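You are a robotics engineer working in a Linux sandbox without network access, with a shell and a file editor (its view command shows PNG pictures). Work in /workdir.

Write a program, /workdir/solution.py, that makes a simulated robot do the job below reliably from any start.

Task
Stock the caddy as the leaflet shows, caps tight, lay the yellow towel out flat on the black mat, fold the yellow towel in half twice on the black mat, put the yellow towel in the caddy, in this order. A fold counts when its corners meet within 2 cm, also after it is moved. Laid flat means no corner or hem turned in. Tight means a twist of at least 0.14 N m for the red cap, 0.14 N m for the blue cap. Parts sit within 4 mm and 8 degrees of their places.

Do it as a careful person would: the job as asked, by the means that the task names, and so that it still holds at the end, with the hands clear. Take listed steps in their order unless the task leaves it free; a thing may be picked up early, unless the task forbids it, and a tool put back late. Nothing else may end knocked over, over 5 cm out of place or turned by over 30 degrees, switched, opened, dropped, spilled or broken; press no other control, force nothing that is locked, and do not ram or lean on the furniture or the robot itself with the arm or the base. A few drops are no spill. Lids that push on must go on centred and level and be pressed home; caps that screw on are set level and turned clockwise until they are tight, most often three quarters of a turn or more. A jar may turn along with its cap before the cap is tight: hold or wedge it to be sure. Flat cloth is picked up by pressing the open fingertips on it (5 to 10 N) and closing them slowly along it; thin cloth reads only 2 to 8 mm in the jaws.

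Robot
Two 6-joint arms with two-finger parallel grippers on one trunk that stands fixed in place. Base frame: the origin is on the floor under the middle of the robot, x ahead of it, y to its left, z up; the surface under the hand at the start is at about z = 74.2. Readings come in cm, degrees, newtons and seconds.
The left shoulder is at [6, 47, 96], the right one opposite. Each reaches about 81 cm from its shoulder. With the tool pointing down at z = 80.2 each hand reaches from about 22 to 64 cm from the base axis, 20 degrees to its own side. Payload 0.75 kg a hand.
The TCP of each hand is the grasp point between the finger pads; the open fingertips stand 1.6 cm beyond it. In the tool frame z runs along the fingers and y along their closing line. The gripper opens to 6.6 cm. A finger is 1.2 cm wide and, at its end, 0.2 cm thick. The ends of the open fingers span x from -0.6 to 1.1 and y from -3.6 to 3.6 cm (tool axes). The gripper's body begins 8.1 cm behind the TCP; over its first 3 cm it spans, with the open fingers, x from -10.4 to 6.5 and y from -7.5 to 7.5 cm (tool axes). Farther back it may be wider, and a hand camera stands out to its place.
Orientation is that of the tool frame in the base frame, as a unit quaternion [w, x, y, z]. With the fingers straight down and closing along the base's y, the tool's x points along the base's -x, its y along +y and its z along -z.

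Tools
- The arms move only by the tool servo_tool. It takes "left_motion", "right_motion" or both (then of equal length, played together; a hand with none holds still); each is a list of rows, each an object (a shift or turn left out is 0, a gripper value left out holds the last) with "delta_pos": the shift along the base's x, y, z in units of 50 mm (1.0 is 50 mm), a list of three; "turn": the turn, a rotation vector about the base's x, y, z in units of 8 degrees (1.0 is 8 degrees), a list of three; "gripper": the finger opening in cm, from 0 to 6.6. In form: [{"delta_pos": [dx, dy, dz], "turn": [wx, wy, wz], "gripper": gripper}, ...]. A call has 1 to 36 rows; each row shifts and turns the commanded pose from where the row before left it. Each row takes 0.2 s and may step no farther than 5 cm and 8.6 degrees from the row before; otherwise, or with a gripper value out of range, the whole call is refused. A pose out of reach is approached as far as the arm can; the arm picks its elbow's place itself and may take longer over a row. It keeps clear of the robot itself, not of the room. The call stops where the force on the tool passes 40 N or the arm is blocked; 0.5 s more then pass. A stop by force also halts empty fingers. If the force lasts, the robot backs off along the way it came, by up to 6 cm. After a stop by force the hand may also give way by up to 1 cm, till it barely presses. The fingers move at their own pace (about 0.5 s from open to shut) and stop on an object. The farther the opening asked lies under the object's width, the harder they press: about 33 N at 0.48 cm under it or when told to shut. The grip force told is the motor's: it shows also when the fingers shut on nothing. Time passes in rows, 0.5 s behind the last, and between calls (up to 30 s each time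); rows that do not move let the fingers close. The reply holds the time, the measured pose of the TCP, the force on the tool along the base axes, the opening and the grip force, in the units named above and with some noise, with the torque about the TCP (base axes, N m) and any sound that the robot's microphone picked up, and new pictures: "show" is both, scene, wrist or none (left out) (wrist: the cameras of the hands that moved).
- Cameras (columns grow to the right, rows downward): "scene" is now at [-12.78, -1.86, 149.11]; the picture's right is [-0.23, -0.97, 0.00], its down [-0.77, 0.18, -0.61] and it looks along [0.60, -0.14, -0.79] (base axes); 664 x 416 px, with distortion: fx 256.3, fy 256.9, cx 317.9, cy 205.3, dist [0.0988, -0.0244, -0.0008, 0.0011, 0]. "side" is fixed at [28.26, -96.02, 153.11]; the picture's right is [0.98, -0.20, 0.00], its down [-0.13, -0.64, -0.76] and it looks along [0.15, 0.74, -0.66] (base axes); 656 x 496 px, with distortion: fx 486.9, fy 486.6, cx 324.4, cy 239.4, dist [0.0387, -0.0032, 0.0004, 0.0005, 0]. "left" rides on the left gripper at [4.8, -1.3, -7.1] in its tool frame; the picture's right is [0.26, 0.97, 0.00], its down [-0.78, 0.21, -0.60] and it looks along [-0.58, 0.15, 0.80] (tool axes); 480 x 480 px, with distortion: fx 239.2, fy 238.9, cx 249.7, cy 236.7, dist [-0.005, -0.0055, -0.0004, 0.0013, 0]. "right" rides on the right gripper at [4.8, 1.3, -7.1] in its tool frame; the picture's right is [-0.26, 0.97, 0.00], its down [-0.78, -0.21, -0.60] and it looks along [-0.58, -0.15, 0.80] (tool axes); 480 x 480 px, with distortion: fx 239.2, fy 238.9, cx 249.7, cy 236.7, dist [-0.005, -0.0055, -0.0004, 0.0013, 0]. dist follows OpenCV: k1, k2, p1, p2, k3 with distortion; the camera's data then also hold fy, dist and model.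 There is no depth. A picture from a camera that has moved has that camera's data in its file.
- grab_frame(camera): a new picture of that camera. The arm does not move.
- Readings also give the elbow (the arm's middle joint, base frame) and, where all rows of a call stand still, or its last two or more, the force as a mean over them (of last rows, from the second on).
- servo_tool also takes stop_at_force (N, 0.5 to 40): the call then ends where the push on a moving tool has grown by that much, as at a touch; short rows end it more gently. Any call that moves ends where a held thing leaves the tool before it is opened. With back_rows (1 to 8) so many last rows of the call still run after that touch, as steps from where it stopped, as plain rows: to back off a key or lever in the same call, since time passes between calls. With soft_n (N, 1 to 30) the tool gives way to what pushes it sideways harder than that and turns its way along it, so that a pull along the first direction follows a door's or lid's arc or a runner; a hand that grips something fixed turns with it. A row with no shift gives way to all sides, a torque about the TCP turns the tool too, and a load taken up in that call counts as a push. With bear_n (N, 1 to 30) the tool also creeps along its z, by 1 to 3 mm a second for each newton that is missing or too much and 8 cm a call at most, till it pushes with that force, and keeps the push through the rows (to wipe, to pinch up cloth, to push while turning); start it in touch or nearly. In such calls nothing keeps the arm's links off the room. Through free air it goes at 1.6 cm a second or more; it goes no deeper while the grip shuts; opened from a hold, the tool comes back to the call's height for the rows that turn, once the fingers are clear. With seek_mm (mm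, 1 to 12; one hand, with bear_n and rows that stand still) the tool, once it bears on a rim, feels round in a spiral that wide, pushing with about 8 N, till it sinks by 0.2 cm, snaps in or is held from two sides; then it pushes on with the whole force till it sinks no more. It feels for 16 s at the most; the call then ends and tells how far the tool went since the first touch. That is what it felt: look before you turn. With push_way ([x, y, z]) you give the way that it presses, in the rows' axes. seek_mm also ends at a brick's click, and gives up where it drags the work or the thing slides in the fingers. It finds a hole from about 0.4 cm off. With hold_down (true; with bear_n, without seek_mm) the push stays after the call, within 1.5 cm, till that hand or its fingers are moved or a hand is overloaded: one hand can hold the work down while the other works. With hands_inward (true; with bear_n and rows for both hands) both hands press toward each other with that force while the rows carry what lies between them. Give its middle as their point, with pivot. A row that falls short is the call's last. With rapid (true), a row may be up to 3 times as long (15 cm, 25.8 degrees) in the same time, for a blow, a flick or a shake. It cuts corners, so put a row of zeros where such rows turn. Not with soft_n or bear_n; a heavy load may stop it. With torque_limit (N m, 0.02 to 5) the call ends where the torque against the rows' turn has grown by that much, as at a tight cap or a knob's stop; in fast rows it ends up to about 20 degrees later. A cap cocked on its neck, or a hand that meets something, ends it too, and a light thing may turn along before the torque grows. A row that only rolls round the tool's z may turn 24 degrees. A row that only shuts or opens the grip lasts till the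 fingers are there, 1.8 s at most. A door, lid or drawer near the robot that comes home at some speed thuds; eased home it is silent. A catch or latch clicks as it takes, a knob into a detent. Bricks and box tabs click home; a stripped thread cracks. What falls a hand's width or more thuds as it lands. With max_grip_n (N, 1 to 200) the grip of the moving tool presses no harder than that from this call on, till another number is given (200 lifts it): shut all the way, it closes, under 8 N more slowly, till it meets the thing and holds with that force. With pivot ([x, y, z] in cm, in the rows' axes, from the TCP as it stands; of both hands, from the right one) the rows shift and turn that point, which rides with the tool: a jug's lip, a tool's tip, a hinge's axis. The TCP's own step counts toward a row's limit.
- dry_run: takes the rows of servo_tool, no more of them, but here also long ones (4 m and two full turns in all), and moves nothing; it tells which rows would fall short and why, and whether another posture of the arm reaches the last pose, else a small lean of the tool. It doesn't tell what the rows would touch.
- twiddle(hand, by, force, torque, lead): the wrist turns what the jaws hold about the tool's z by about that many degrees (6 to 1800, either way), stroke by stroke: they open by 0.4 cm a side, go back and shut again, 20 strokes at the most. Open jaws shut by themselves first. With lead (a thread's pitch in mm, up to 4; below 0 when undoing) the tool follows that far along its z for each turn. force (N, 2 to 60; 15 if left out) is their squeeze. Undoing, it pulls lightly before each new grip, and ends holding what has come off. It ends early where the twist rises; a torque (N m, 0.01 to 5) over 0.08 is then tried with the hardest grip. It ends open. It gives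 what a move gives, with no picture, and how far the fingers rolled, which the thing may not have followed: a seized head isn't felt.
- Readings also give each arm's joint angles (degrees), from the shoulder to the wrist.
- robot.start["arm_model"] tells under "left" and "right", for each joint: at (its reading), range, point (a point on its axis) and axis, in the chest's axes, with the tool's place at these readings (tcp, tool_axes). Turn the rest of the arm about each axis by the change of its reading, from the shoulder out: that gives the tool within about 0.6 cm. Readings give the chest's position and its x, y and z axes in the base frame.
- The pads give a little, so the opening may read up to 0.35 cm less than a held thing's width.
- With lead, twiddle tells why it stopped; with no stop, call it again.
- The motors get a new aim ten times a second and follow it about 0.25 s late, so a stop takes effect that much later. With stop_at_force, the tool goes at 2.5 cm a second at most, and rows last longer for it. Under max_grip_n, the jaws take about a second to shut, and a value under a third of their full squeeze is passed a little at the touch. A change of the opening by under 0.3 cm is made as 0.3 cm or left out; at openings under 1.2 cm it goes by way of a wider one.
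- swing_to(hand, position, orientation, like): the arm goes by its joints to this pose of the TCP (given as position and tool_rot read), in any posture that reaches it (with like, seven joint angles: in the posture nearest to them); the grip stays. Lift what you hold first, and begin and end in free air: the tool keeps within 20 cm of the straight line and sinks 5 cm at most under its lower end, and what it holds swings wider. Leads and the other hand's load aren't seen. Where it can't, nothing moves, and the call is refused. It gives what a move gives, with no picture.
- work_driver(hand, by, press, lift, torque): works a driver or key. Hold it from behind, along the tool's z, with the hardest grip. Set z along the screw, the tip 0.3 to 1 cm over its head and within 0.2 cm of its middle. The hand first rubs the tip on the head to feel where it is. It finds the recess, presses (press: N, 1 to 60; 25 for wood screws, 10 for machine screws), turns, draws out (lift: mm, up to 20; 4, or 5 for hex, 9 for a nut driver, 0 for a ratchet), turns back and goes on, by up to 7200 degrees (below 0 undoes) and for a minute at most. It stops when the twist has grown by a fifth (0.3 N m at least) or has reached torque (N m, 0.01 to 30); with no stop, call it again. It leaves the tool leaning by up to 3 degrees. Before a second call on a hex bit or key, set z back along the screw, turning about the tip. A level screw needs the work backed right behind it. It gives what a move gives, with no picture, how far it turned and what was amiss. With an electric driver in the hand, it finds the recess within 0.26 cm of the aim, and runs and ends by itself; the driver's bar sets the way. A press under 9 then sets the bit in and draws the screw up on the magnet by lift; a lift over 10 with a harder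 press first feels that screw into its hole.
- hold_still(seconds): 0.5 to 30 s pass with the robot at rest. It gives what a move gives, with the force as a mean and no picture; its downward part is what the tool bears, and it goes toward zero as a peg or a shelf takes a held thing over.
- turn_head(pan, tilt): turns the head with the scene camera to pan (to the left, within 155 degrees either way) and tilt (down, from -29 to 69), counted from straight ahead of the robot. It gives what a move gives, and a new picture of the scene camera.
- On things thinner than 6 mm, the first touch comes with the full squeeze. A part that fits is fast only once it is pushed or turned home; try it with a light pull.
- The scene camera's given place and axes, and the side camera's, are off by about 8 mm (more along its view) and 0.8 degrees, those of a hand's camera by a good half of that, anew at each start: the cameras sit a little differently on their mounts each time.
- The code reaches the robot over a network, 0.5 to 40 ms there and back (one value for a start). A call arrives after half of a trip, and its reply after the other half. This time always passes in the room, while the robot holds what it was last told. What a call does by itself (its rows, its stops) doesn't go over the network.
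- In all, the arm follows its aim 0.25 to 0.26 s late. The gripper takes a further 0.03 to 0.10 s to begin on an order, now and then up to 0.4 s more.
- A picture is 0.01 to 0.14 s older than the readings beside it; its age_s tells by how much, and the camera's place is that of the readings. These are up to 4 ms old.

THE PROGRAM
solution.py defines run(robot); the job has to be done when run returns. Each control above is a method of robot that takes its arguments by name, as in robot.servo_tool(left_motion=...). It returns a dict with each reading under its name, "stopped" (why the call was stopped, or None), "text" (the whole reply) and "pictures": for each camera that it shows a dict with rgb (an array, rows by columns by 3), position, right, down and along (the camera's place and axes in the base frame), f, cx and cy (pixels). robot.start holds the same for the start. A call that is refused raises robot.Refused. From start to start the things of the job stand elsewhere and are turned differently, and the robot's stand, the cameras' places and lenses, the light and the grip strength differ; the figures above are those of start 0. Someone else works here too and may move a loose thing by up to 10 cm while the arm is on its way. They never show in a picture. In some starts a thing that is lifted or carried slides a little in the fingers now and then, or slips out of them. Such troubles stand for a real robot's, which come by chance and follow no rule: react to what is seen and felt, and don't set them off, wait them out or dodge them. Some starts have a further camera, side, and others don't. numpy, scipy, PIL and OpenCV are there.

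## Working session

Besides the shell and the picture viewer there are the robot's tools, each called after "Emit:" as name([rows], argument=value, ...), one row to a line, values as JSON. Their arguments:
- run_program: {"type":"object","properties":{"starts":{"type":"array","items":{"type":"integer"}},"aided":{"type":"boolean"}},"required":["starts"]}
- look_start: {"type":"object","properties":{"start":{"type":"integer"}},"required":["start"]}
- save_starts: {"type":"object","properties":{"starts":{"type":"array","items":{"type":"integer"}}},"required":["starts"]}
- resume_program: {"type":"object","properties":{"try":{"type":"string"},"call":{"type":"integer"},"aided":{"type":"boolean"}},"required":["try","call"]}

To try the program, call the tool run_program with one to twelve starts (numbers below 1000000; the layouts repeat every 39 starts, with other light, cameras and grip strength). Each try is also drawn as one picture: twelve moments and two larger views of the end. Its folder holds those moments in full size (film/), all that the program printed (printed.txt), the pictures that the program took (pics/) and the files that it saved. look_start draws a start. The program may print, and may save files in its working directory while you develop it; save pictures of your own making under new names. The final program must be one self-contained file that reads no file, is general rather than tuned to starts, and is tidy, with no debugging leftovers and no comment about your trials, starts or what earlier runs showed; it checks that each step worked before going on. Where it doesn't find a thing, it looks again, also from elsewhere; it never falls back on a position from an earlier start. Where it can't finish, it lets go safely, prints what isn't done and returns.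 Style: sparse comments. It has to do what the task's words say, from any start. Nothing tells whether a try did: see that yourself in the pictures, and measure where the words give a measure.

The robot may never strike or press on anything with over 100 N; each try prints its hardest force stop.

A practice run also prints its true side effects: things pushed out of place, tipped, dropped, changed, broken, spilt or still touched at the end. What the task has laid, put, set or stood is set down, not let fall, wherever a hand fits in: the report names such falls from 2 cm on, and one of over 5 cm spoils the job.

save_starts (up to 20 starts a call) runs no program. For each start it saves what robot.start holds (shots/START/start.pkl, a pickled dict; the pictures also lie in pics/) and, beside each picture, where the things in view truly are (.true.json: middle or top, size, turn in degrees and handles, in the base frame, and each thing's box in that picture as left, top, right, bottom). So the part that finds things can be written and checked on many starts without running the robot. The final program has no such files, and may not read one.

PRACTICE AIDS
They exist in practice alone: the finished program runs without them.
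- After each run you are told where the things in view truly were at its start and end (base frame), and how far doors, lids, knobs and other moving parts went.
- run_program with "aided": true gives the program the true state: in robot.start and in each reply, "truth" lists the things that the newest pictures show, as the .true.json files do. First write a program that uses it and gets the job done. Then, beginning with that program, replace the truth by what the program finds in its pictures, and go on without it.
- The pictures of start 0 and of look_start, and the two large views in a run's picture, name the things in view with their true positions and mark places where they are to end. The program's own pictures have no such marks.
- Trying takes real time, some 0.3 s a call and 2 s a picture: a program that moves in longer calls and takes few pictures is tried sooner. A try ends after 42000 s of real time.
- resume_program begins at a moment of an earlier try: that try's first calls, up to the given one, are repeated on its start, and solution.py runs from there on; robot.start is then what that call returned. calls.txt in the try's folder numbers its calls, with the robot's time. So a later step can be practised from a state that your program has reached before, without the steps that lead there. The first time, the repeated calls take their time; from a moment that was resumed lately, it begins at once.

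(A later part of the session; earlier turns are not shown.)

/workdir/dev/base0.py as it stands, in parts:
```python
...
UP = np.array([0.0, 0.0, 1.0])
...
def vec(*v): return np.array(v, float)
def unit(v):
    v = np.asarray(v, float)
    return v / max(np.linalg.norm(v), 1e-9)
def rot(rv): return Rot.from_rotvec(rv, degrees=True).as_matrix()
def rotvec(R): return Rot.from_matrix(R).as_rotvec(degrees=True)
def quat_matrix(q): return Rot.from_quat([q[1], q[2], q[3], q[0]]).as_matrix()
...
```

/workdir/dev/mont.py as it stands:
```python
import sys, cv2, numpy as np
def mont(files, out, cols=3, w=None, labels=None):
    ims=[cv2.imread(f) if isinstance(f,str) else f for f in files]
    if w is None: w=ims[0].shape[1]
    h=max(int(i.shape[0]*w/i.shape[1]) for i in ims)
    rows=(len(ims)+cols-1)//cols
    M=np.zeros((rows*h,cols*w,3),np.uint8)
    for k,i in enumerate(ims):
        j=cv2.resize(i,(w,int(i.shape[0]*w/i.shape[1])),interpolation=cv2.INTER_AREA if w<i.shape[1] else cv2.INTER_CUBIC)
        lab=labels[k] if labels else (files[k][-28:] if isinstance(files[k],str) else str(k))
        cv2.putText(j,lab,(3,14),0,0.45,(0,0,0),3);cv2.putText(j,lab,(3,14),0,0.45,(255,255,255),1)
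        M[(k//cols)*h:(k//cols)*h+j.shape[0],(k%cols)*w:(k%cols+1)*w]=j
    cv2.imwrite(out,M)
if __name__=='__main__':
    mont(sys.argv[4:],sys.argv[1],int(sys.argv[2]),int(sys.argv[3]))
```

Emit:
run_program(starts=[0,5,7], aided=true)

```text
start 0: the program ran to its end; ended at 59 s after 33 calls; force stops 0; side effects: none; picture: runs/004_start0/film.png
truly, at the start (base frame, cm): red sample bottle middle [42.7, 34.9, 78.3], turned 135.0 degrees; blue sample bottle middle [41.1, 21.8, 78.3], turned -28.0 degrees; red cap middle [26.6, 22.5, 74.8], turned 170.0 degrees; blue cap middle [32.8, 34.2, 74.8], turned -126.0 degrees; yellow towel middle [53.1, 29.8, 76.1], its own corners [[47.7, 30.5, 74.1], [47.2, 19.0, 74.1], [52.9, 20.0, 75.8], [55.8, 44.0, 74.1]], 20% lying open; black mat top [44.5, -8.0, 74.2], turned -90.0 degrees; caddy top [38.0, -44.5, 74.4], turned -90.0 degrees
truly, at the end (base frame, cm): red sample bottle middle [42.7, 34.9, 78.3], turned 135.0 degrees; blue sample bottle middle [41.1, 21.8, 78.3], turned -28.0 degrees; red cap middle [26.6, 22.5, 74.8], turned 170.0 degrees; blue cap middle [32.8, 34.2, 74.8], turned -126.0 degrees; yellow towel middle [29.6, 7.4, 76.4], its own corners [[33.6, 8.4, 74.3], [34.9, -2.7, 75.7], [26.0, 1.0, 76.4], [37.4, 10.7, 75.8]], 16% lying open; black mat top [44.5, -8.0, 74.2], turned -90.0 degrees; caddy top [38.0, -44.5, 74.4], turned -90.0 degrees; caddy middle [41.5, -44.5, 75.8], turned -90.0 degrees
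35. 20. 95.] err [-0.3  0.2  0. ] [-0.2  0.3 -0.4] F [-5.5, 5.2, -1.2] w 6.6 t 27.3 real 5.7 
cal left aim [35. 20. 95.] err [-0.1   0.18  0.01] [0.4 1.6 0.5] F [-7.2, 5.5, -1.0] w 6.6 t 30.2 real 7.3 
cal left aim [40. 24. 98.] err [-0.29  0.04  0.01] [-0.3  1.6  0.2] F [-8.1, 5.9, -2.3] w 6.6 t 31.5 real 5.3 
cal left aim [30. 12. 90.] err [-0.22  0.32 -0.4 ] [ 0.2  1.1 -0. ] F [4.3, -8.3, -1.6] w 6.6 t 33.5 real 5.5 
 left aim [53.1 29.8 92.6] err [-0.43  0.49 -0.24] [-0.4  0.3  0. ] F [-10.0, 3.4, -1.5] w 6.6 t 36.5 real 4.1 
pre left aim [53.1 29.8 82.6] err [-0.24  0.12  0.29] [-0.6 -0.1 -0.1] F [1.5, 0.1, 4.0] w 4.99 t 37.6 real 3.9 
down left aim [53.1 29.8 76.6] err [-0.21  0.1   0.32] [-0.6 -0.2 -0.1] F [1.3, -1.0, 3.5] w 4.99 t 39.0 real 11.2 
jaws left 0.78 19.9 [52.99 30.09 76.7 ] [4.5, -1.3, 6.3] 41.1 
lift left aim [53.1 29.8 91.6] err [-0.27  0.32 -1.47] [ 0.1  1.8 -0.1] F [-0.3, -0.5, -4.7] w 0.53 t 42.9 real 18.4 
hang left aim [ 42.  12. 113.] err [-0.24  0.28 -0.55] [-0.1  1.  -0.2] F [-5.5, 5.1, -4.5] w 0.5 t 45.4 real 21.8 
hang right aim [ 36. -14.  95.] err [-0.27 -0.2   0.3 ] [-0.4  1.   1.3] F [-5.3, -5.0, 0.9] w 6.6 t 47.7 real 26.8 
{'name': 'yellow towel', 'centre': [44.0, 9.9, 107.8], 'corners': [[42.3, 3.8, 97.4], [50.2, 10.7, 113.5], [43.6, 16.2, 104.5], [39.8, 4.7, 97.5]], 'top_z': 115.9, 'own_corners': [[42.6, 11.8, 98.8], [45.8, 5.4, 96.4], [44.3, 5.3, 111.7], [48.8, 10.9, 99.1]], 'lies_open': 0.08}
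over right aim [ 30. -42. 108.] err [-0.12  0.32  0.55] [1.5 0.6 0.4] F [-5.4, -1.7, -4.4] w 6.6 t 50.1 real 39.3 
over left aim [ 40.  -3. 112.] err [ 0.07  0.04 -0.64] [0.3 0.9 0. ] F [-7.0, 10.7, -5.3] w 0.5 t 50.1 real 39.3 
lay left aim [27. 11. 78.] err [0.16 0.12 0.48] [-1.1 -0.   0.3] F [0.9, -1.3, 3.8] w 0.5 t 53.8 real 48.3 
jaws left 4.0 0.1 [27.11 11.16 78.44] [0.4, -0.2, -0.2] 55.3 
laid left aim [27. 11. 93.] err [-0.16  0.62 -1.11] [0.9 1.3 0.2] F [1.3, -0.7, -4.8] w 4.0 t 56.6 real 16.2 
laid left aim [ 30.  38. 108.] err [ 0.09  0.01 -0.3 ] [-0.2  1.   0.1] F [1.6, -0.3, -4.7] w 4.0 t 59.0 real 10.2 
laid right aim [ 39.5  -8.  100. ] err [-0.5  -2.67  0.91] [ 1.3 -0.7 -2. ] F [-11.3, -11.5, -4.9] w 6.6 t 59.0 real 10.2 
{'name': 'yellow towel', 'centre': [29.6, 7.4, 76.4], 'corners': [[34.9, -2.7, 75.7], [37.4, 10.7, 75.8], [26.4, 13.2, 76.8], [26.0, 1.0, 76.4]], 'top_z': 80.3, 'own_corners': [[33.6, 8.4, 74.3], [34.9, -2.7, 75.7], [26.0, 1.0, 76.4], [37.4, 10.7, 75.8]], 'lies_open': 0.16}
1798507487.8260727

start 5: the program ran to its end; ended at 65 s after 34 calls; force stops 0; side effects: none; picture: runs/004_start5/film.png
truly, at the start (base frame, cm): red sample bottle middle [30.6, 12.4, 78.3], turned 79.0 degrees; blue sample bottle middle [36.7, 20.4, 78.3], turned -44.0 degrees; red cap middle [39.5, 11.3, 74.8], turned -114.0 degrees; blue cap middle [38.3, 32.0, 74.8], turned -3.0 degrees; yellow towel middle [58.5, 22.6, 76.0], its own corners [[52.6, 23.1, 74.1], [54.1, 11.5, 74.1], [55.0, 14.3, 77.4], [60.0, 36.5, 74.1]], 21% lying open; black mat top [44.5, -18.0, 74.2], turned -90.0 degrees; caddy top [38.0, -54.5, 74.4], turned -90.0 degrees; caddy middle [41.5, -54.5, 75.8], turned -90.0 degrees
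truly, at the end (base frame, cm): red sample bottle middle [30.6, 12.4, 78.3], turned 79.0 degrees; blue sample bottle middle [36.7, 20.4, 78.3], turned -44.0 degrees; red cap middle [39.5, 11.3, 74.8], turned -114.0 degrees; blue cap middle [38.3, 32.0, 74.8], turned -3.0 degrees; yellow towel middle [29.0, -1.5, 76.1], its own corners [[25.1, 2.2, 74.3], [35.2, -12.8, 74.3], [22.0, -4.2, 74.1], [33.6, -4.8, 74.7]], 18% lying open; black mat top [44.5, -18.0, 74.2], turned -90.0 degrees; caddy top [38.0, -54.5, 74.4], turned -90.0 degrees; caddy middle [41.5, -54.5, 75.8], turned -90.0 degrees
0.26  0.03 -0.86] [ 0.4  1.2 -0.4] F [6.5, -8.8, -0.5] w 6.6 t 32.6 real 5.0 
cal left aim [35. 10. 95.] err [-0.17  0.17 -0.05] [0.7 1.8 0.5] F [-6.2, 7.2, -2.3] w 6.6 t 35.6 real 7.5 
cal left aim [40. 14. 98.] err [-0.18 -0.04  0.11] [-0.2  1.5  0. ] F [-8.0, 9.2, -3.2] w 6.6 t 36.9 real 4.2 
cal left aim [30.  2. 90.] err [-0.21  0.03 -0.56] [ 0.6  1.1 -0.6] F [3.9, -8.6, -1.1] w 6.6 t 38.9 real 5.4 
 left aim [58.5 22.6 92.6] err [-0.21  0.28 -0.2 ] [-0.7  0.6  0.4] F [-13.6, 6.9, -2.1] w 6.6 t 42.2 real 5.6 
pre left aim [58.5 22.6 82.6] err [-0.13  0.    0.37] [-0.9 -0.   0.1] F [1.8, 0.0, 4.0] w 5.0 t 43.3 real 4.0 
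down left aim [58.5 22.6 76.6] err [-0.3   0.08  0.48] [-1.  -0.1  0.3] F [0.1, -0.5, 3.9] w 5.0 t 44.7 real 9.5 
jaws left 0.66 22.2 [58.21 22.73 76.91] [-13.6, 7.6, 4.5] 47.4 
lift left aim [58.5 22.6 91.6] err [-0.57  0.19 -1.98] [ 0.1  2.4 -0.1] F [14.3, -5.9, -2.2] w 0.65 t 48.9 real 14.9 
hang left aim [ 42.  12. 113.] err [ 0.15 -0.26 -0.82] [ 0.5  1.8 -0.7] F [8.9, -7.4, 3.5] w 0.63 t 51.2 real 22.9 
hang right aim [ 36. -14.  95.] err [-0.05 -0.51 -0.08] [-0.6  0.7  0.5] F [-5.6, -4.3, -0.1] w 6.6 t 53.5 real 30.7 
{'name': 'yellow towel', 'centre': [43.8, 9.7, 108.6], 'corners': [[41.8, 3.5, 105.2], [49.6, 6.7, 112.6], [45.3, 16.0, 103.0], [38.3, 11.3, 104.8]], 'top_z': 115.8, 'own_corners': [[39.4, 12.8, 106.2], [46.0, 3.7, 97.3], [38.2, 6.5, 109.7], [46.1, 11.2, 97.9]], 'lies_open': 0.1}
over right aim [ 30. -42. 108.] err [-0.23  0.06  0.08] [1.1 0.2 0.5] F [-4.8, -1.6, -5.7] w 6.6 t 56.0 real 40.3 
over left aim [ 40. -13. 112.] err [ 0.13  0.01 -0.47] [ 0.1  0.9 -0.3] F [-8.8, 15.1, -6.6] w 0.61 t 56.0 real 40.3 
lay left aim [27.  1. 78.] err [ 0.36 -0.07  0.68] [-1.1  0.3  0.2] F [0.3, -1.4, 3.3] w 0.61 t 59.7 real 49.1 
jaws left 4.01 0.0 [27.23  1.02 78.54] [0.0, -0.7, 2.3] 60.9 
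laid left aim [27.  1. 93.] err [-0.03  0.24 -1.33] [ 1.3  1.5 -0.2] F [0.8, -2.7, -5.3] w 4.01 t 62.2 real 20.9 
laid left aim [ 30.  38. 108.] err [ 0.04 -0.14  0.01] [-0.7  0.9 -0.2] F [1.0, -0.4, -4.7] w 4.01 t 64.6 real 11.1 
laid right aim [ 39.5 -18.  100. ] err [-0.16 -0.13  0.08] [ 0.2  0.3 -0.4] F [-10.0, -8.5, -3.9] w 6.6 t 64.6 real 11.1 
{'name': 'yellow towel', 'centre': [29.0, -1.5, 76.1], 'corners': [[30.3, -14.3, 75.6], [35.2, -12.8, 74.3], [32.8, 5.8, 75.6], [24.0, 4.3, 75.9]], 'top_z': 79.7, 'own_corners': [[25.1, 2.2, 74.3], [35.2, -12.8, 74.3], [22.0, -4.2, 74.1], [33.6, -4.8, 74.7]], 'lies_open': 0.18}
1798507501.498607

start 7: the program ran to its end; ended at 60 s after 33 calls; force stops 0; side effects: wj towel on the floor; picture: runs/004_start7/film.png
truly, at the start (base frame, cm): red sample bottle middle [34.0, 21.8, 78.3], turned -52.0 degrees; blue sample bottle middle [38.0, 33.0, 78.3], turned 41.0 degrees; red cap middle [49.2, 35.0, 74.8], turned 146.0 degrees; blue cap middle [43.6, 23.7, 74.8], turned -166.0 degrees; yellow towel middle [60.9, 28.4, 76.2], its own corners [[54.8, 28.2, 74.1], [56.4, 17.8, 74.1], [58.9, 20.5, 75.8], [63.0, 41.9, 74.1]], 19% lying open; black mat top [49.5, -8.0, 74.2], turned -90.0 degrees; caddy top [43.0, -44.5, 74.4], turned -90.0 degrees
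truly, at the end (base frame, cm): red sample bottle middle [34.0, 21.8, 78.3], turned -52.0 degrees; blue sample bottle middle [38.0, 33.0, 78.3], turned 41.0 degrees; red cap middle [49.2, 35.0, 74.8], turned 146.0 degrees; blue cap middle [43.6, 23.7, 74.8], turned -166.0 degrees; yellow towel middle [24.4, 2.8, 3.8], its own corners [[13.6, 19.1, 4.7], [32.1, -3.4, 1.6], [39.4, -9.0, 0.1], [17.2, 5.7, 4.9]], 28% lying open; black mat top [49.5, -8.0, 74.2], turned -90.0 degrees; caddy top [43.0, -44.5, 74.4], turned -90.0 degrees; caddy middle [46.5, -44.5, 75.8], turned -90.0 degrees
 95.] err [-0.23  0.22  0.2 ] [-0.2 -0.3 -0.3] F [-4.9, 6.2, -1.2] w 6.59 t 28.4 real 5.5 
cal left aim [35. 20. 95.] err [-0.22  0.18  0.12] [-0.1  1.6  0.3] F [-6.1, 6.6, -2.3] w 6.59 t 31.3 real 8.5 
cal left aim [40. 24. 98.] err [-0.15  0.12  0.08] [-0.9  1.3 -0.2] F [-6.8, 4.8, -1.3] w 6.59 t 32.6 real 5.1 
cal left aim [30. 12. 90.] err [-0.09  0.27 -0.11] [-0.1  0.6 -0. ] F [4.5, -5.9, -0.6] w 6.59 t 34.6 real 6.7 
 left aim [60.9 28.4 92.6] err [ 0.12  0.2  -0.24] [-0.7 -0.   0. ] F [-14.7, 4.9, -1.9] w 6.59 t 37.9 real 5.5 
pre left aim [60.9 28.4 82.6] err [-0.07  0.29  0.3 ] [-0.5 -0.4  0.2] F [1.2, 0.4, 3.3] w 4.99 t 39.0 real 4.9 
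down left aim [60.9 28.4 76.6] err [-0.09  0.3   0.28] [-0.7 -0.6  0.2] F [0.0, 0.4, 5.0] w 4.99 t 40.4 real 14.0 
jaws left 0.64 17.6 [61.07 29.18 77.01] [-4.1, 2.4, 7.7] 43.0 
lift left aim [60.9 28.4 91.6] err [-0.33  0.21 -2.2 ] [0.2 1.8 0.1] F [2.8, -1.6, -5.4] w 0.58 t 44.3 real 13.9 
hang left aim [ 42.  12. 113.] err [ 0.3  -0.22 -1.04] [ 0.4  1.1 -0.2] F [8.4, -7.5, 3.0] w 0.58 t 47.1 real 21.5 
hang right aim [ 36. -14.  95.] err [-0.34 -0.09  0.4 ] [-0.3  0.7  0.9] F [-4.3, -5.0, 0.6] w 6.59 t 49.4 real 17.5 
{'name': 'yellow towel', 'centre': [43.9, 7.7, 106.9], 'corners': [[39.9, 2.0, 95.8], [49.2, 6.2, 104.9], [49.0, 12.5, 104.6], [41.3, 12.3, 110.8]], 'top_z': 115.8, 'own_corners': [[48.5, 5.9, 96.3], [44.9, 3.1, 94.7], [38.1, 6.5, 108.8], [48.9, 6.4, 99.7]], 'lies_open': 0.09}
over right aim [ 30. -42. 108.] err [-0.22  0.01  0.48] [1.1 0.2 0.4] F [-5.4, -1.0, -5.6] w 6.59 t 51.8 real 22.3 
over left aim [ 40.  -3. 112.] err [ 0.05  0.17 -0.4 ] [ 0.2  0.5 -0.2] F [-6.2, 9.7, -5.4] w 0.58 t 51.8 real 22.3 
lay left aim [27. 11. 78.] err [0.22 0.17 0.6 ] [-1.  -0.2  0.2] F [1.2, -0.7, 4.0] w 0.58 t 55.5 real 46.9 
jaws left 3.97 0.0 [27.1  11.31 78.39] [-1.3, 3.7, 2.3] 56.6 
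laid left aim [27. 11. 93.] err [-0.07  0.45 -0.8 ] [0.7 1.  0.3] F [1.3, -1.9, -5.4] w 3.97 t 58.0 real 14.4 
laid left aim [ 30.  38. 108.] err [-0.42 -3.15 -1.93] [-0.3  0.5 -4.5] F [1.5, -1.1, -5.1] w 3.97 t 60.2 real 26.6 
laid right aim [ 44.5  -8.  100. ] err [-1.73 -5.09  0.98] [ 3.2 -3.6 -3.6] F [-16.3, -14.6, -13.9] w 6.59 t 60.2 real 26.6 
{'name': 'yellow towel', 'centre': [24.4, 2.8, 3.8], 'corners': [[39.4, -9.0, 0.1], [40.0, -3.6, 0.1], [13.6, 19.1, 4.7], [12.6, 18.4, 5.3]], 'top_z': 8.3, 'own_corners': [[13.6, 19.1, 4.7], [32.1, -3.4, 1.6], [39.4, -9.0, 0.1], [17.2, 5.7, 4.9]], 'lies_open': 0.28}
1798507467.4822512
```

```bash
cd /workdir; ls runs/004_start0 runs/004_start0/pics | tr '\n' ' '; head -3 runs/004_start0/printed.txt; head -1 runs/004_start5/printed.txt;  head -1 runs/004_start7/printed.txt; cat > dev/lg.py <<'E'
import pickle, sys, glob, cv2, numpy as np
sys.path.insert(0,'/workdir/dev')
from mont import mont
def load(run):
    f=glob.glob(f'/workdir/runs/{run}/**/log.pkl',recursive=True)[0]
    return pickle.load(open(f,'rb'))
def bgr(p): return np.ascontiguousarray(p['rgb'][...,::-1])
E
python3 - <<'E'
import sys; sys.path.insert(0,'dev')
from lg import *
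ims=[];labs=[]
for run in ['004_start0','004_start7']:
    for tag,r in load(run):
        if tag in('lift','hang','laid'):
            for c,p in r['pictures'].items():
                if (tag,c) in (('lift','left'),('hang','right'),('hang','side'),('hang','scene'),('laid','scene')): ims.append(bgr(p)); labs.append(f'{run} {tag} {c}')
mont(ims,'v/a.png',5,400,labs)
E
```

```text
runs/004_start0: calls.txt film film.png log.pkl pics printed.txt solution.py  runs/004_start0/pics: 000_left.json 000_left.png 000_right.json 000_right.png 000_scene.json 000_scene.png 000_side.json 000_side.png 002_right.json 002_right.png 003_right.json 003_right.png 004_right.json 004_right.png 006_right.json 006_right.png 007_right.json 007_right.png 008_right.json 008_right.png 010_right.json 010_right.png 011_right.json 011_right.png 012_right.json 012_right.png 014_right.json 014_right.png 015_right.json 015_right.png 017_left.json 017_left.png 019_left.json 019_left.png 020_left.json 020_left.png 021_left.json 021_left.png 023_left.json 023_left.png 024_left.json 024_left.png 025_scene.json 025_scene.png 027_left.json 027_left.png 031_left.json 031_left.png 033_right.json 033_right.png 033_scene.json 033_scene.png 034_side.json 034_side.png 039_left.json 039_left.png 040_left.json 040_left.png 040_right.json 040_right.png 040_scene.json 040_scene.png 1798507136.2643595
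left [-27.6  -0.7 102.7   0.   78.7 -27.4] [27.6, -0.7, 0.0, 102.7, 0.0, 78.7, 27.3]
right [55.9 34.7 58.6 -0.  87.8 55.6] [55.9, 34.7, 0.0, 58.6, 0.0, 87.8, 55.6]
1798507133.4382756
1798507131.01651
```

View /workdir/v/a.png

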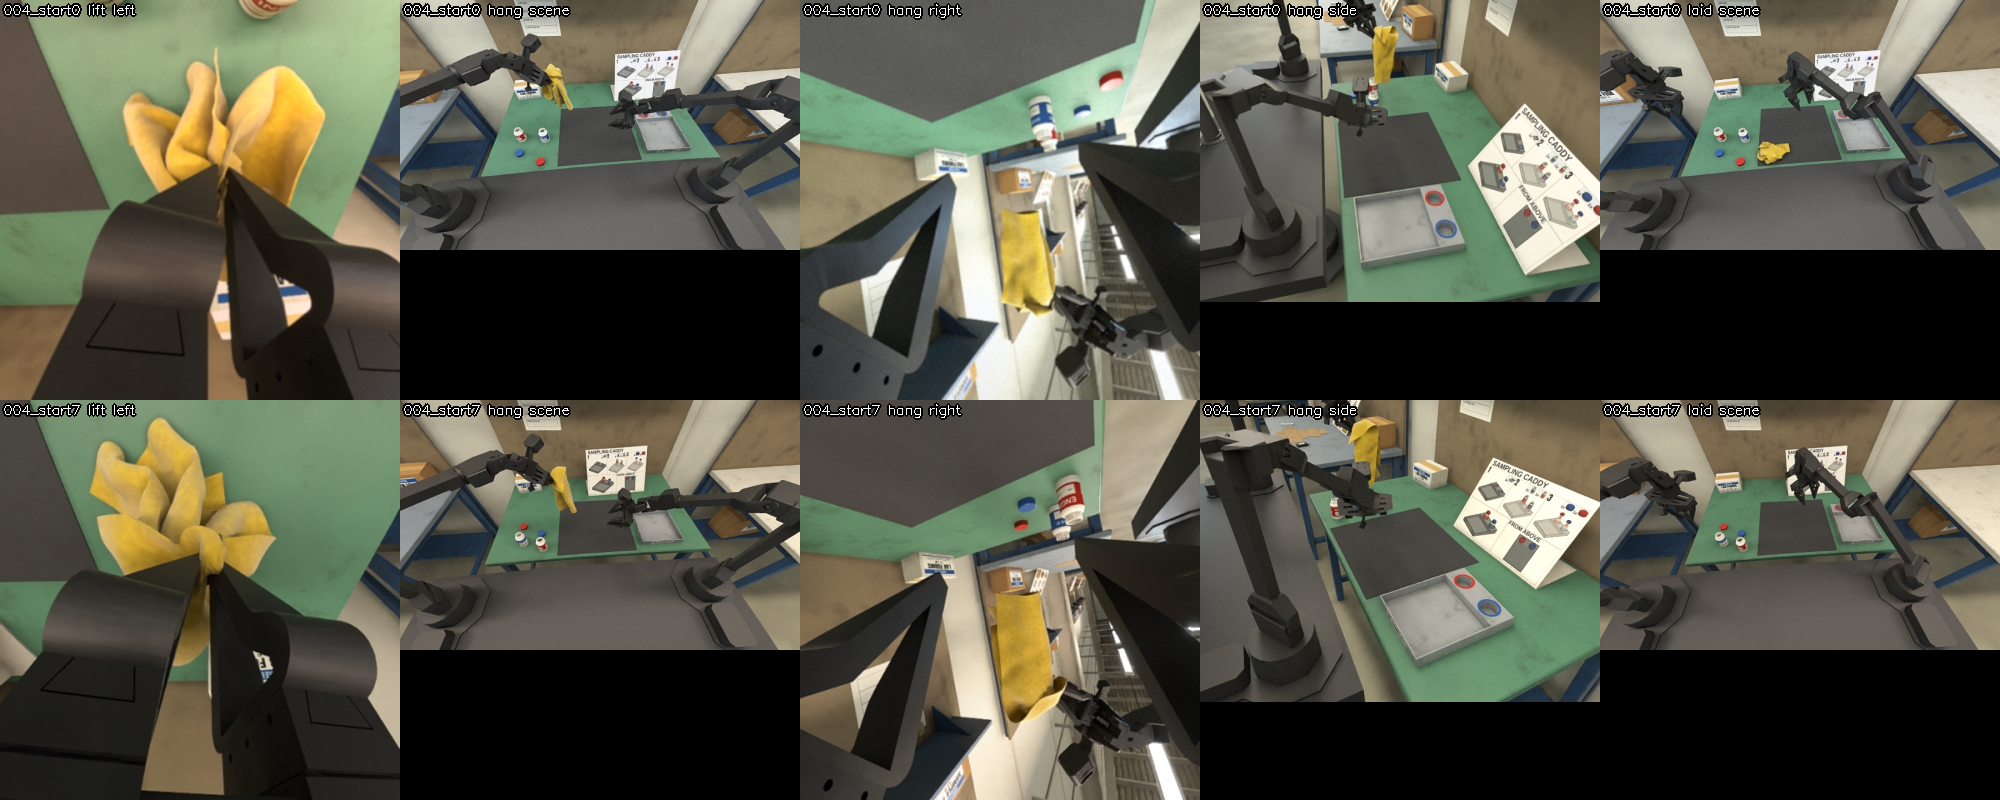

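```bash
cd /workdir
cat > dev/cam.py <<'E'
import cv2, numpy as np
from scipy.spatial.transform import Rotation as Rot
from scipy.optimize import least_squares
class View:
    def __init__(self,p):
        self.rgb=p['rgb']; self.t=np.array(p['position'],float)
        M=np.column_stack([p['right'],p['down'],p['along']]); self.R=Rot.from_matrix(M).as_matrix()
        self.K=np.array([[p['f'],0,p['cx']],[0,p.get('fy',p['f']),p['cy']],[0,0,1.]]); self.D=np.array(p.get('dist',[0]*5),float)
    def project(self,P,R=None,t=None):
        R=self.R if R is None else R; t=self.t if t is None else t
        c=(np.atleast_2d(P)-t)@R
        z=np.maximum(c[:,2],1e-3); x,y=c[:,0]/z,c[:,1]/z
        k1,k2,p1,p2,k3=self.D; r2=np.minimum(x*x+y*y,3.0); s=1+r2*(k1+r2*(k2+r2*k3))
        u=x*s+2*p1*x*y+p2*(r2+2*x*x); v=y*s+p1*(r2+2*y*y)+2*p2*x*y
        return np.column_stack([u*self.K[0,0]+self.K[0,2],v*self.K[1,1]+self.K[1,2]])
    def rays(self,uv):
        n=cv2.undistortPointsIter(np.asarray(uv,float).reshape(-1,1,2),self.K,self.D,None,None,(3,30,1e-8)).reshape(-1,2)
        return np.column_stack([n,np.ones(len(n))])@self.R.T
    def on_plane(self,uv,z):
        d=self.rays(uv); return self.t+d*((z-self.t[2])/d[:,2])[:,None]
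E
cat > dev/cal.py <<'E'
import sys; sys.path.insert(0,'/workdir/dev')
from lg import *
from cam import *
from base0 import *
from scipy.ndimage import map_coordinates
def seg(a,b,n): 
    s=np.linspace(0.03,0.97,n)[:,None]; a=vec(*a);b=vec(*b); return a+(b-a)*s, np.tile(unit(b-a),(n,1))
def ring(c,r,n):
    a=np.linspace(0,2*np.pi,n,endpoint=False); return np.column_stack([c[0]+r*np.cos(a),c[1]+r*np.sin(a),np.full(n,c[2])]),np.column_stack([-np.sin(a),np.cos(a),0*a])
def fingers(h):
    m=np.zeros((480,480),np.uint8)
    P=[[(0,285),(185,195),(200,225),(165,480),(0,480)],[(325,160),(480,165),(480,440),(455,430),(325,200)]] if h=='right' else [[(0,195),(195,165),(200,200),(75,480),(0,480)],[(335,205),(480,275),(480,480),(370,480),(318,240)]]
    for p in P: cv2.fillPoly(m,[np.array(p)],1)
    return cv2.dilate(m,np.ones((9,9)))
def fit(v,h,mat,RR=(3.35,),wx=8.0,wy=5.5):
    f=cv2.GaussianBlur(v.rgb.astype(np.float32),(0,0),0.8); r,g,b=f[...,0],f[...,1],f[...,2]
    F={'mat':-(g-(r+b)/2),'red':r-(g+b)/2,'blue':b-(r+g)/2}
    x,y,z=mat; C=[(x-21,y-22,z),(x+21,y-22,z),(x+21,y+22,z),(x-21,y+22,z)]
    items=[('mat',)+seg(C[i],C[(i+1)%4],50) for i in range(4)]
    items+=[('red',)+ring((x+wx,y-36.5+wy,77.6),RR[0],40),('blue',)+ring((x+wx,y-36.5-wy,77.6),RR[0],40)]
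    M=fingers(h); R,t=v.R.copy(),v.t.copy()
    for rng in (35,25,15,8,4,3):
        Ps=[];Ns=[];Us=[];K=[]
        for k,P,T in items:
            u=v.project(P,R,t); n=v.project(P+np.cross(T,UP)*0.01,R,t)-u; tt=v.project(P+T*0.01,R,t)-u
            tt/=np.linalg.norm(tt,axis=1)[:,None]+1e-9; nn=np.column_stack([tt[:,1],-tt[:,0]]); nn*=np.sign((nn*n).sum(1))[:,None]
            s=np.arange(-rng,rng+.01,0.5); S=u[:,None]+nn[:,None]*s[None,:,None]
            val=map_coordinates(F[k],[S[...,1],S[...,0]],order=1,mode='nearest'); gr=-np.gradient(val,axis=1)
            bad=map_coordinates(M,[S[...,1],S[...,0]],order=0,cval=1)>0; gr[bad]=0
            j=np.clip(gr.argmax(1),1,len(s)-2); i=np.arange(len(j)); a,b_,c=gr[i,j-1],gr[i,j],gr[i,j+1]
            off=s[j]+0.5*np.clip(0.5*(a-c)/(a-2*b_+c-1e-9),-1,1)
            ok=(b_>2)&(((P-t)@R)[:,2]>3)
            Ps.append(P[ok]);Ns.append(nn[ok]);Us.append((u+nn*off[:,None])[ok]);K+=[k]*ok.sum()
        P,N,U=map(np.vstack,(Ps,Ns,Us))
        def res(x): return np.r_[((v.project(P,rot(x[:3])@v.R,v.t+x[3:])-U)*N).sum(1),x[:3]*0.1,x[3:]*0.5]
        s=least_squares(res,np.r_[rotvec(R@v.R.T),t-v.t],loss='cauchy',f_scale=rng/6)
        R,t=rot(s.x[:3])@v.R,v.t+s.x[3:]
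    return R,t,(P,N,U,K),s
if __name__=='__main__':
  # ring geometry from views that also see the mat
  ims=[]
  for run in ['004_start0','004_start5','004_start7']:
    print(run)
    for tag,r in load(run):
        if tag!='cal': continue
        mat=[t for t in r['truth'] if t['name']=='black mat'][0]['top']
        for h,p in r['pictures'].items():
            v=View(p); R,t,(P,N,U,K),s=fit(v,h,mat)
            dR=R@v.R.T; tcp=np.array(r[h+'_position']); Rt=quat_matrix(r[h+'_tool_rot'])
            true_tcp=t+dR@(tcp-v.t)
            cov=np.linalg.inv(s.jac.T@s.jac)*0.3**2
            print(h,tcp,'q',np.round(r[h+'_joint angles'])[[0,1,3,4,5,6]].astype(int),'rot base',s.x[:3].round(1),'tool',(Rt.T@s.x[:3]).round(1),'dtcp',(true_tcp-tcp).round(2),'n',len(P),'rms',np.median(abs(s.fun)).round(2),'sd',np.sqrt(np.diag(cov))[:3].max().round(2))
            im=bgr(p).copy()
            for a in v.project(P,R,t): cv2.circle(im,tuple(np.round(a).astype(int)),1,(0,255,255),-1)
            if run=='004_start0': ims.append(im)
  mont(ims[:12],'/workdir/v/a.png',6,320)
E
python3 dev/cal.py
```

```text
004_start0
right [32.57 -7.79 94.59] q [56 25 77  0 79 56] rot base [-1.1 -1.3  4. ] tool [ 1.1 -1.4 -4. ] dtcp [-0.29 -0.06  0.46] n 97 rms 0.09 sd 0.07
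right [ 32.36 -16.15  88.04] q [ 50  17 102   0  61  49] rot base [-1.1 -1.1  4.5] tool [ 1.1 -1.1 -4.5] dtcp [-0.32 -0.19  0.44] n 72 rms 0.1 sd 0.19
right [ 36.14 -18.24  90.44] q [ 43  17  97   1  66 -18] rot base [-1.3 -1.4  4.4] tool [ 1.9  0.5 -4.4] dtcp [ 0.03 -0.34  0.46] n 108 rms 0.11 sd 0.07
right [ 36.33 -18.18  90.41] q [ 43  18  96   1  68 -77] rot base [-0.8 -1.6  4.3] tool [ 0.9  1.6 -4.2] dtcp [ 0.23 -0.17  0.37] n 61 rms 0.09 sd 0.31
right [ 39.74 -27.75  94.93] q [ 29  10  98   1  74 -91] rot base [-1.2 -1.5  4.2] tool [ 0.7  2.  -4.2] dtcp [ 0.19 -0.17  0.48] n 127 rms 0.11 sd 0.13
right [ 44.42 -28.03  95.44] q [ 26  34  64   0 108  -4] rot base [-0.3 -0.5  3.9] tool [ 2.1 -0.2 -3.3] dtcp [-0.1  -0.32  0.46] n 159 rms 0.25 sd 0.11
right [ 49.43 -37.81  89.78] q [12 23 90  1 68 11] rot base [-0.4 -4.8  3.1] tool [ 0.5 -4.7 -3.1] dtcp [-1.37 -0.65  0.31] n 81 rms 0.48 sd 0.31
right [ 49.52 -37.77  85.89] q [ 11  26  93   2  61 -39] rot base [-2.1 -1.4  4.1] tool [ 2.3  0.8 -4.1] dtcp [0.04 0.04 0.02] n 121 rms 0.16 sd 0.08
right [ 49.27 -38.09  85.12] q [12 26 95  0 59 62] rot base [ 0.9 -5.2  3.5] tool [-4.5 -2.7 -3.5] dtcp [-1.31 -0.51  0.47] n 71 rms 0.39 sd 0.33
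right [ 39.81 -38.1   90.16] q [ 12  12 107   5  71  20] rot base [-0.6 -2.6  3.9] tool [ 0.8 -2.6 -3.9] dtcp [-1.36 -0.59  0.68] n 73 rms 0.31 sd 0.3
right [ 39.5  -37.89  90.37] q [  9  -3 128  18  41 -43] rot base [-3.1 -2.2  3.7] tool [ 2.3  0.4 -4.8] dtcp [-0.27  0.11 -0.36] n 144 rms 0.18 sd 0.1
left [ 29.82  17.   100.01] q [52 12 86 -1 92 -8] rot base [ 0.1 -1.   1.9] tool [-0.6 -0.5 -2. ] dtcp [-0.75  0.02  0.5 ] n 173 rms 0.19 sd 0.13
left [30.   17.06 94.48] q [ 51   9 101   1  72 -39] rot base [-0.1 -0.5  1.8] tool [-0.5 -0.1 -1.8] dtcp [-0.6   0.43  0.45] n 212 rms 0.17 sd 0.06
left [34.7 20.2 95. ] q [43 10 99  0 72 12] rot base [-0.2 -0.3  1.7] tool [ 0.  -0.4 -1.7] dtcp [-0.44 -0.18  0.54] n 94 rms 0.08 sd 0.25
left [34.9  20.18 95.01] q [ 42  11  98   1  73 -87] rot base [-0.2 -0.8  1.9] tool [-0.7  0.3 -1.9] dtcp [-0.34  0.77  0.28] n 102 rms 0.09 sd 0.4
left [39.71 24.04 98.01] q [ 38  14  87  -8  85 -61] rot base [ 0.3 -0.8  1.3] tool [-0.5  0.4 -1.4] dtcp [-0.1   0.47  0.98] n 183 rms 0.15 sd 0.09
left [29.78 12.32 89.6 ] q [ 56   8 114  -2  38   8] rot base [-0.8 -0.1  1.6] tool [-0.1 -0.7 -1.6] dtcp [-0.89  0.02  0.31] n 120 rms 0.11 sd 0.26
004_start5
right [ 39.52 -18.1   99.98] q [ 40  32  56   1 111   1] rot base [-2.6 -0.9 -2.9] tool [1.4 1.  3.6] dtcp [-0.61 -0.16  0.09] n 174 rms 0.14 sd 0.07
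right [ 32.58 -18.    94.68] q [47 10 99  0 72 47] rot base [-1.7 -0.1 -2.8] tool [ 1.7 -0.1  2.8] dtcp [-0.45  0.15 -0.31] n 90 rms 0.08 sd 0.07
right [ 32.55 -26.06  88.07] q [ 38   6 118   0  56  38] rot base [-1.6  0.1 -2.7] tool [1.6 0.1 2.7] dtcp [-0.57  0.14 -0.3 ] n 76 rms 0.07 sd 0.1
right [ 36.09 -28.21  90.17] q [ 31   7 112   1  61 -29] rot base [-1.3  0.2 -2.8] tool [0.5 1.1 2.8] dtcp [-0.54 -0.58 -0.31] n 108 rms 0.08 sd 0.1
right [ 36.2  -28.19  90.16] q [ 32   8 112   1  62 -88] rot base [-1.7  0.5 -2.3] tool [-1.3  1.2  2.4] dtcp [ 0.36 -0.59 -0.06] n 61 rms 0.11 sd 0.5
right [ 39.02 -38.03  94.64] q [  15    3  109    0   71 -105] rot base [-0.9  0.4 -2.8] tool [-0.7  0.4  2.9] dtcp [-0.15 -0.82 -0.36] n 117 rms 0.08 sd 0.15
right [ 44.31 -37.96  95.12] q [ 16  26  78  -5 101 -14] rot base [-2.2 -0.4 -2.4] tool [0.8 0.7 3.1] dtcp [-0.83 -0.2   0.18] n 129 rms 0.19 sd 0.12
right [ 49.28 -48.03  89.5 ] q [-2 21 93  1 67 -2] rot base [ 2.2 -3.1 -1.6] tool [-2.2 -3.1  1.6] dtcp [-1.79 -0.47 -0.14] n 67 rms 0.4 sd 0.32
right [ 49.49 -47.88  85.56] q [ -2  24  96   1  60 -52] rot base [-1.  -0.1 -3.2] tool [0.7 0.7 3.2] dtcp [-0.64  0.28 -0.7 ] n 107 rms 0.18 sd 0.09
right [ 49.37 -48.03  84.9 ] q [-1 25 97  0 58 48] rot base [ 0.5 -3.7 -3.5] tool [-3.1 -2.   3.4] dtcp [-0.88  0.65 -0.39] n 82 rms 0.35 sd 0.29
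right [ 39.66 -47.95  89.88] q [ -3  10 110   2  70   7] rot base [-0.2 -1.9 -3.3] tool [-0.7 -1.9  3.2] dtcp [-1.5   0.36 -0.58] n 85 rms 0.35 sd 0.27
right [ 39.46 -47.87  90.03] q [-11  -2 128  23  45 -66] rot base [-0.2  0.5 -2.9] tool [0.8 0.4 2.8] dtcp [-0.4   0.93 -1.31] n 115 rms 0.2 sd 0.18
left [ 29.85   6.73 100.11] q [ 59  30  58   0 102   0] rot base [-1.1  0.4 -1.9] tool [ 0.5 -0.7  2. ] dtcp [ 0.08 -0.14 -0.79] n 182 rms 0.17 sd 0.11
left [29.85  6.91 94.12] q [ 59  25  78   1  79 -31] rot base [-0.6 -0.2 -1.8] tool [-0.2 -0.5  1.8] dtcp [ 0.15 -0.46 -0.5 ] n 204 rms 0.2 sd 0.09
left [34.74 10.03 94.14] q [52 25 78  1 78 21] rot base [-1.2 -0.2 -1.8] tool [ 0.9 -0.7  1.9] dtcp [ 0.07 -0.14 -0.97] n 97 rms 0.08 sd 0.26
left [34.83 10.17 94.95] q [ 52  25  77   1  80 -78] rot base [-1.3 -0.6 -1.7] tool [-1.2 -0.6  1.8] dtcp [-0.04 -0.53 -1.1 ] n 94 rms 0.13 sd 0.53
left [39.82 13.96 98.11] q [ 47  29  64  -7  94 -53] rot base [-0.6 -0.1 -2.2] tool [-0.6 -0.5  2.2] dtcp [ 0.37 -0.23 -0.58] n 183 rms 0.22 sd 0.08
left [29.79  2.03 89.44] q [64 24 92 -5 46 16] rot base [-0.7 -0.6 -1.6] tool [ 0.5 -0.9  1.6] dtcp [ 0.22 -0.56 -0.83] n 125 rms 0.11 sd 0.19
004_start7
right [37.44 -8.07 95.61] q [51 30 67  0 83 51] rot base [-1.7  0.7  2.7] tool [ 1.7  0.7 -2.7] dtcp [ 0.27 -0.21  0.36] n 100 rms 0.07 sd 0.07
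right [ 37.41 -16.21  87.47] q [44 24 93  0 64 45] rot base [-1.6  1.1  2.8] tool [ 1.7  1.1 -2.8] dtcp [0.47 0.1  0.36] n 73 rms 0.07 sd 0.14
right [ 41.18 -18.14  90.21] q [ 39  24  87   1  70 -21] rot base [-1.5  0.9  2.4] tool [-0.   1.8 -2.4] dtcp [ 0.18 -0.07  0.07] n 108 rms 0.07 sd 0.07
right [ 41.24 -18.27  90.22] q [ 39  25  86   1  72 -81] rot base [-0.9  0.3  2. ] tool [-0.7  0.6 -1.9] dtcp [-0.06 -0.31  0.  ] n 61 rms 0.08 sd 0.45
right [ 44.59 -27.97  94.6 ] q [ 26  18  87   1  77 -94] rot base [-1.1  0.9  3. ] tool [-1.3  0.6 -2.9] dtcp [-0.17  0.26 -0.03] n 109 rms 0.08 sd 0.14
right [ 49.43 -27.99  95.16] q [ 24  47  41  -2 118  -6] rot base [0.  1.7 3. ] tool [ 0.5  1.5 -3. ] dtcp [0.31 0.1  0.25] n 155 rms 0.16 sd 0.13
right [ 54.32 -38.01  89.34] q [10 32 75  0 74 10] rot base [ 0.7 -2.5  2.2] tool [-0.6 -2.5 -2.2] dtcp [-0.87 -0.1  -0.  ] n 75 rms 0.32 sd 0.32
right [ 54.34 -37.86  85.67] q [ 10  34  79   1  68 -40] rot base [-1.2  0.8  2.1] tool [ 0.2  1.5 -2.1] dtcp [ 0.27  0.59 -0.24] n 118 rms 0.15 sd 0.08
right [ 54.23 -38.13  84.83] q [10 35 80  0 66 60] rot base [ 1.5 -3.2  2.5] tool [-3.5 -0.9 -2.5] dtcp [-0.62 -0.56  0.14] n 69 rms 0.28 sd 0.29
right [ 44.64 -38.05  89.88] q [11 20 95  4 75 20] rot base [ 0.3 -0.6  2.1] tool [ 0.  -0.5 -2.1] dtcp [-0.51 -0.29  0.42] n 69 rms 0.23 sd 0.34
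right [ 44.37 -37.95  90.07] q [  8   6 118  17  43 -44] rot base [-1.8  0.4  2.6] tool [ 0.3  1.5 -2.8] dtcp [ 0.41  0.87 -0.68] n 126 rms 0.13 sd 0.1
left [ 29.75  17.4  100.23] q [52 11 87 -1 91 -8] rot base [ 0.1 -2.8  3.6] tool [-1.8 -1.4 -3.9] dtcp [ 0.06 -0.02  1.05] n 173 rms 0.11 sd 0.1
left [29.92 17.13 94.79] q [ 51   9 101   1  72 -39] rot base [ 0.1 -2.2  3.3] tool [-2.2  0.1 -3.3] dtcp [ 0.17 -0.38  1.05] n 231 rms 0.13 sd 0.05
left [34.77 20.22 95.2 ] q [43  9 99  0 71 13] rot base [-0.1 -1.7  2.1] tool [-0.8 -1.6 -2.1] dtcp [-0.12 -0.15  1.01] n 102 rms 0.06 sd 0.24
left [34.78 20.18 95.12] q [ 42  10  98   1  73 -88] rot base [-0.7 -3.   3.6] tool [-2.9  1.3 -3.6] dtcp [-0.08 -0.38  0.28] n 95 rms 0.05 sd 0.53
left [39.85 24.12 98.08] q [ 38  14  87  -8  84 -62] rot base [ 0.5 -3.   2. ] tool [-2.5  0.9 -2.4] dtcp [ 0.36 -0.5   1.52] n 187 rms 0.14 sd 0.08
left [29.91 12.27 89.89] q [ 56   8 114  -3  38   8] rot base [-1.3 -0.7  1.9] tool [-0.3 -1.5 -1.9] dtcp [-0.5  -0.27  1.14] n 127 rms 0.08 sd 0.14
```

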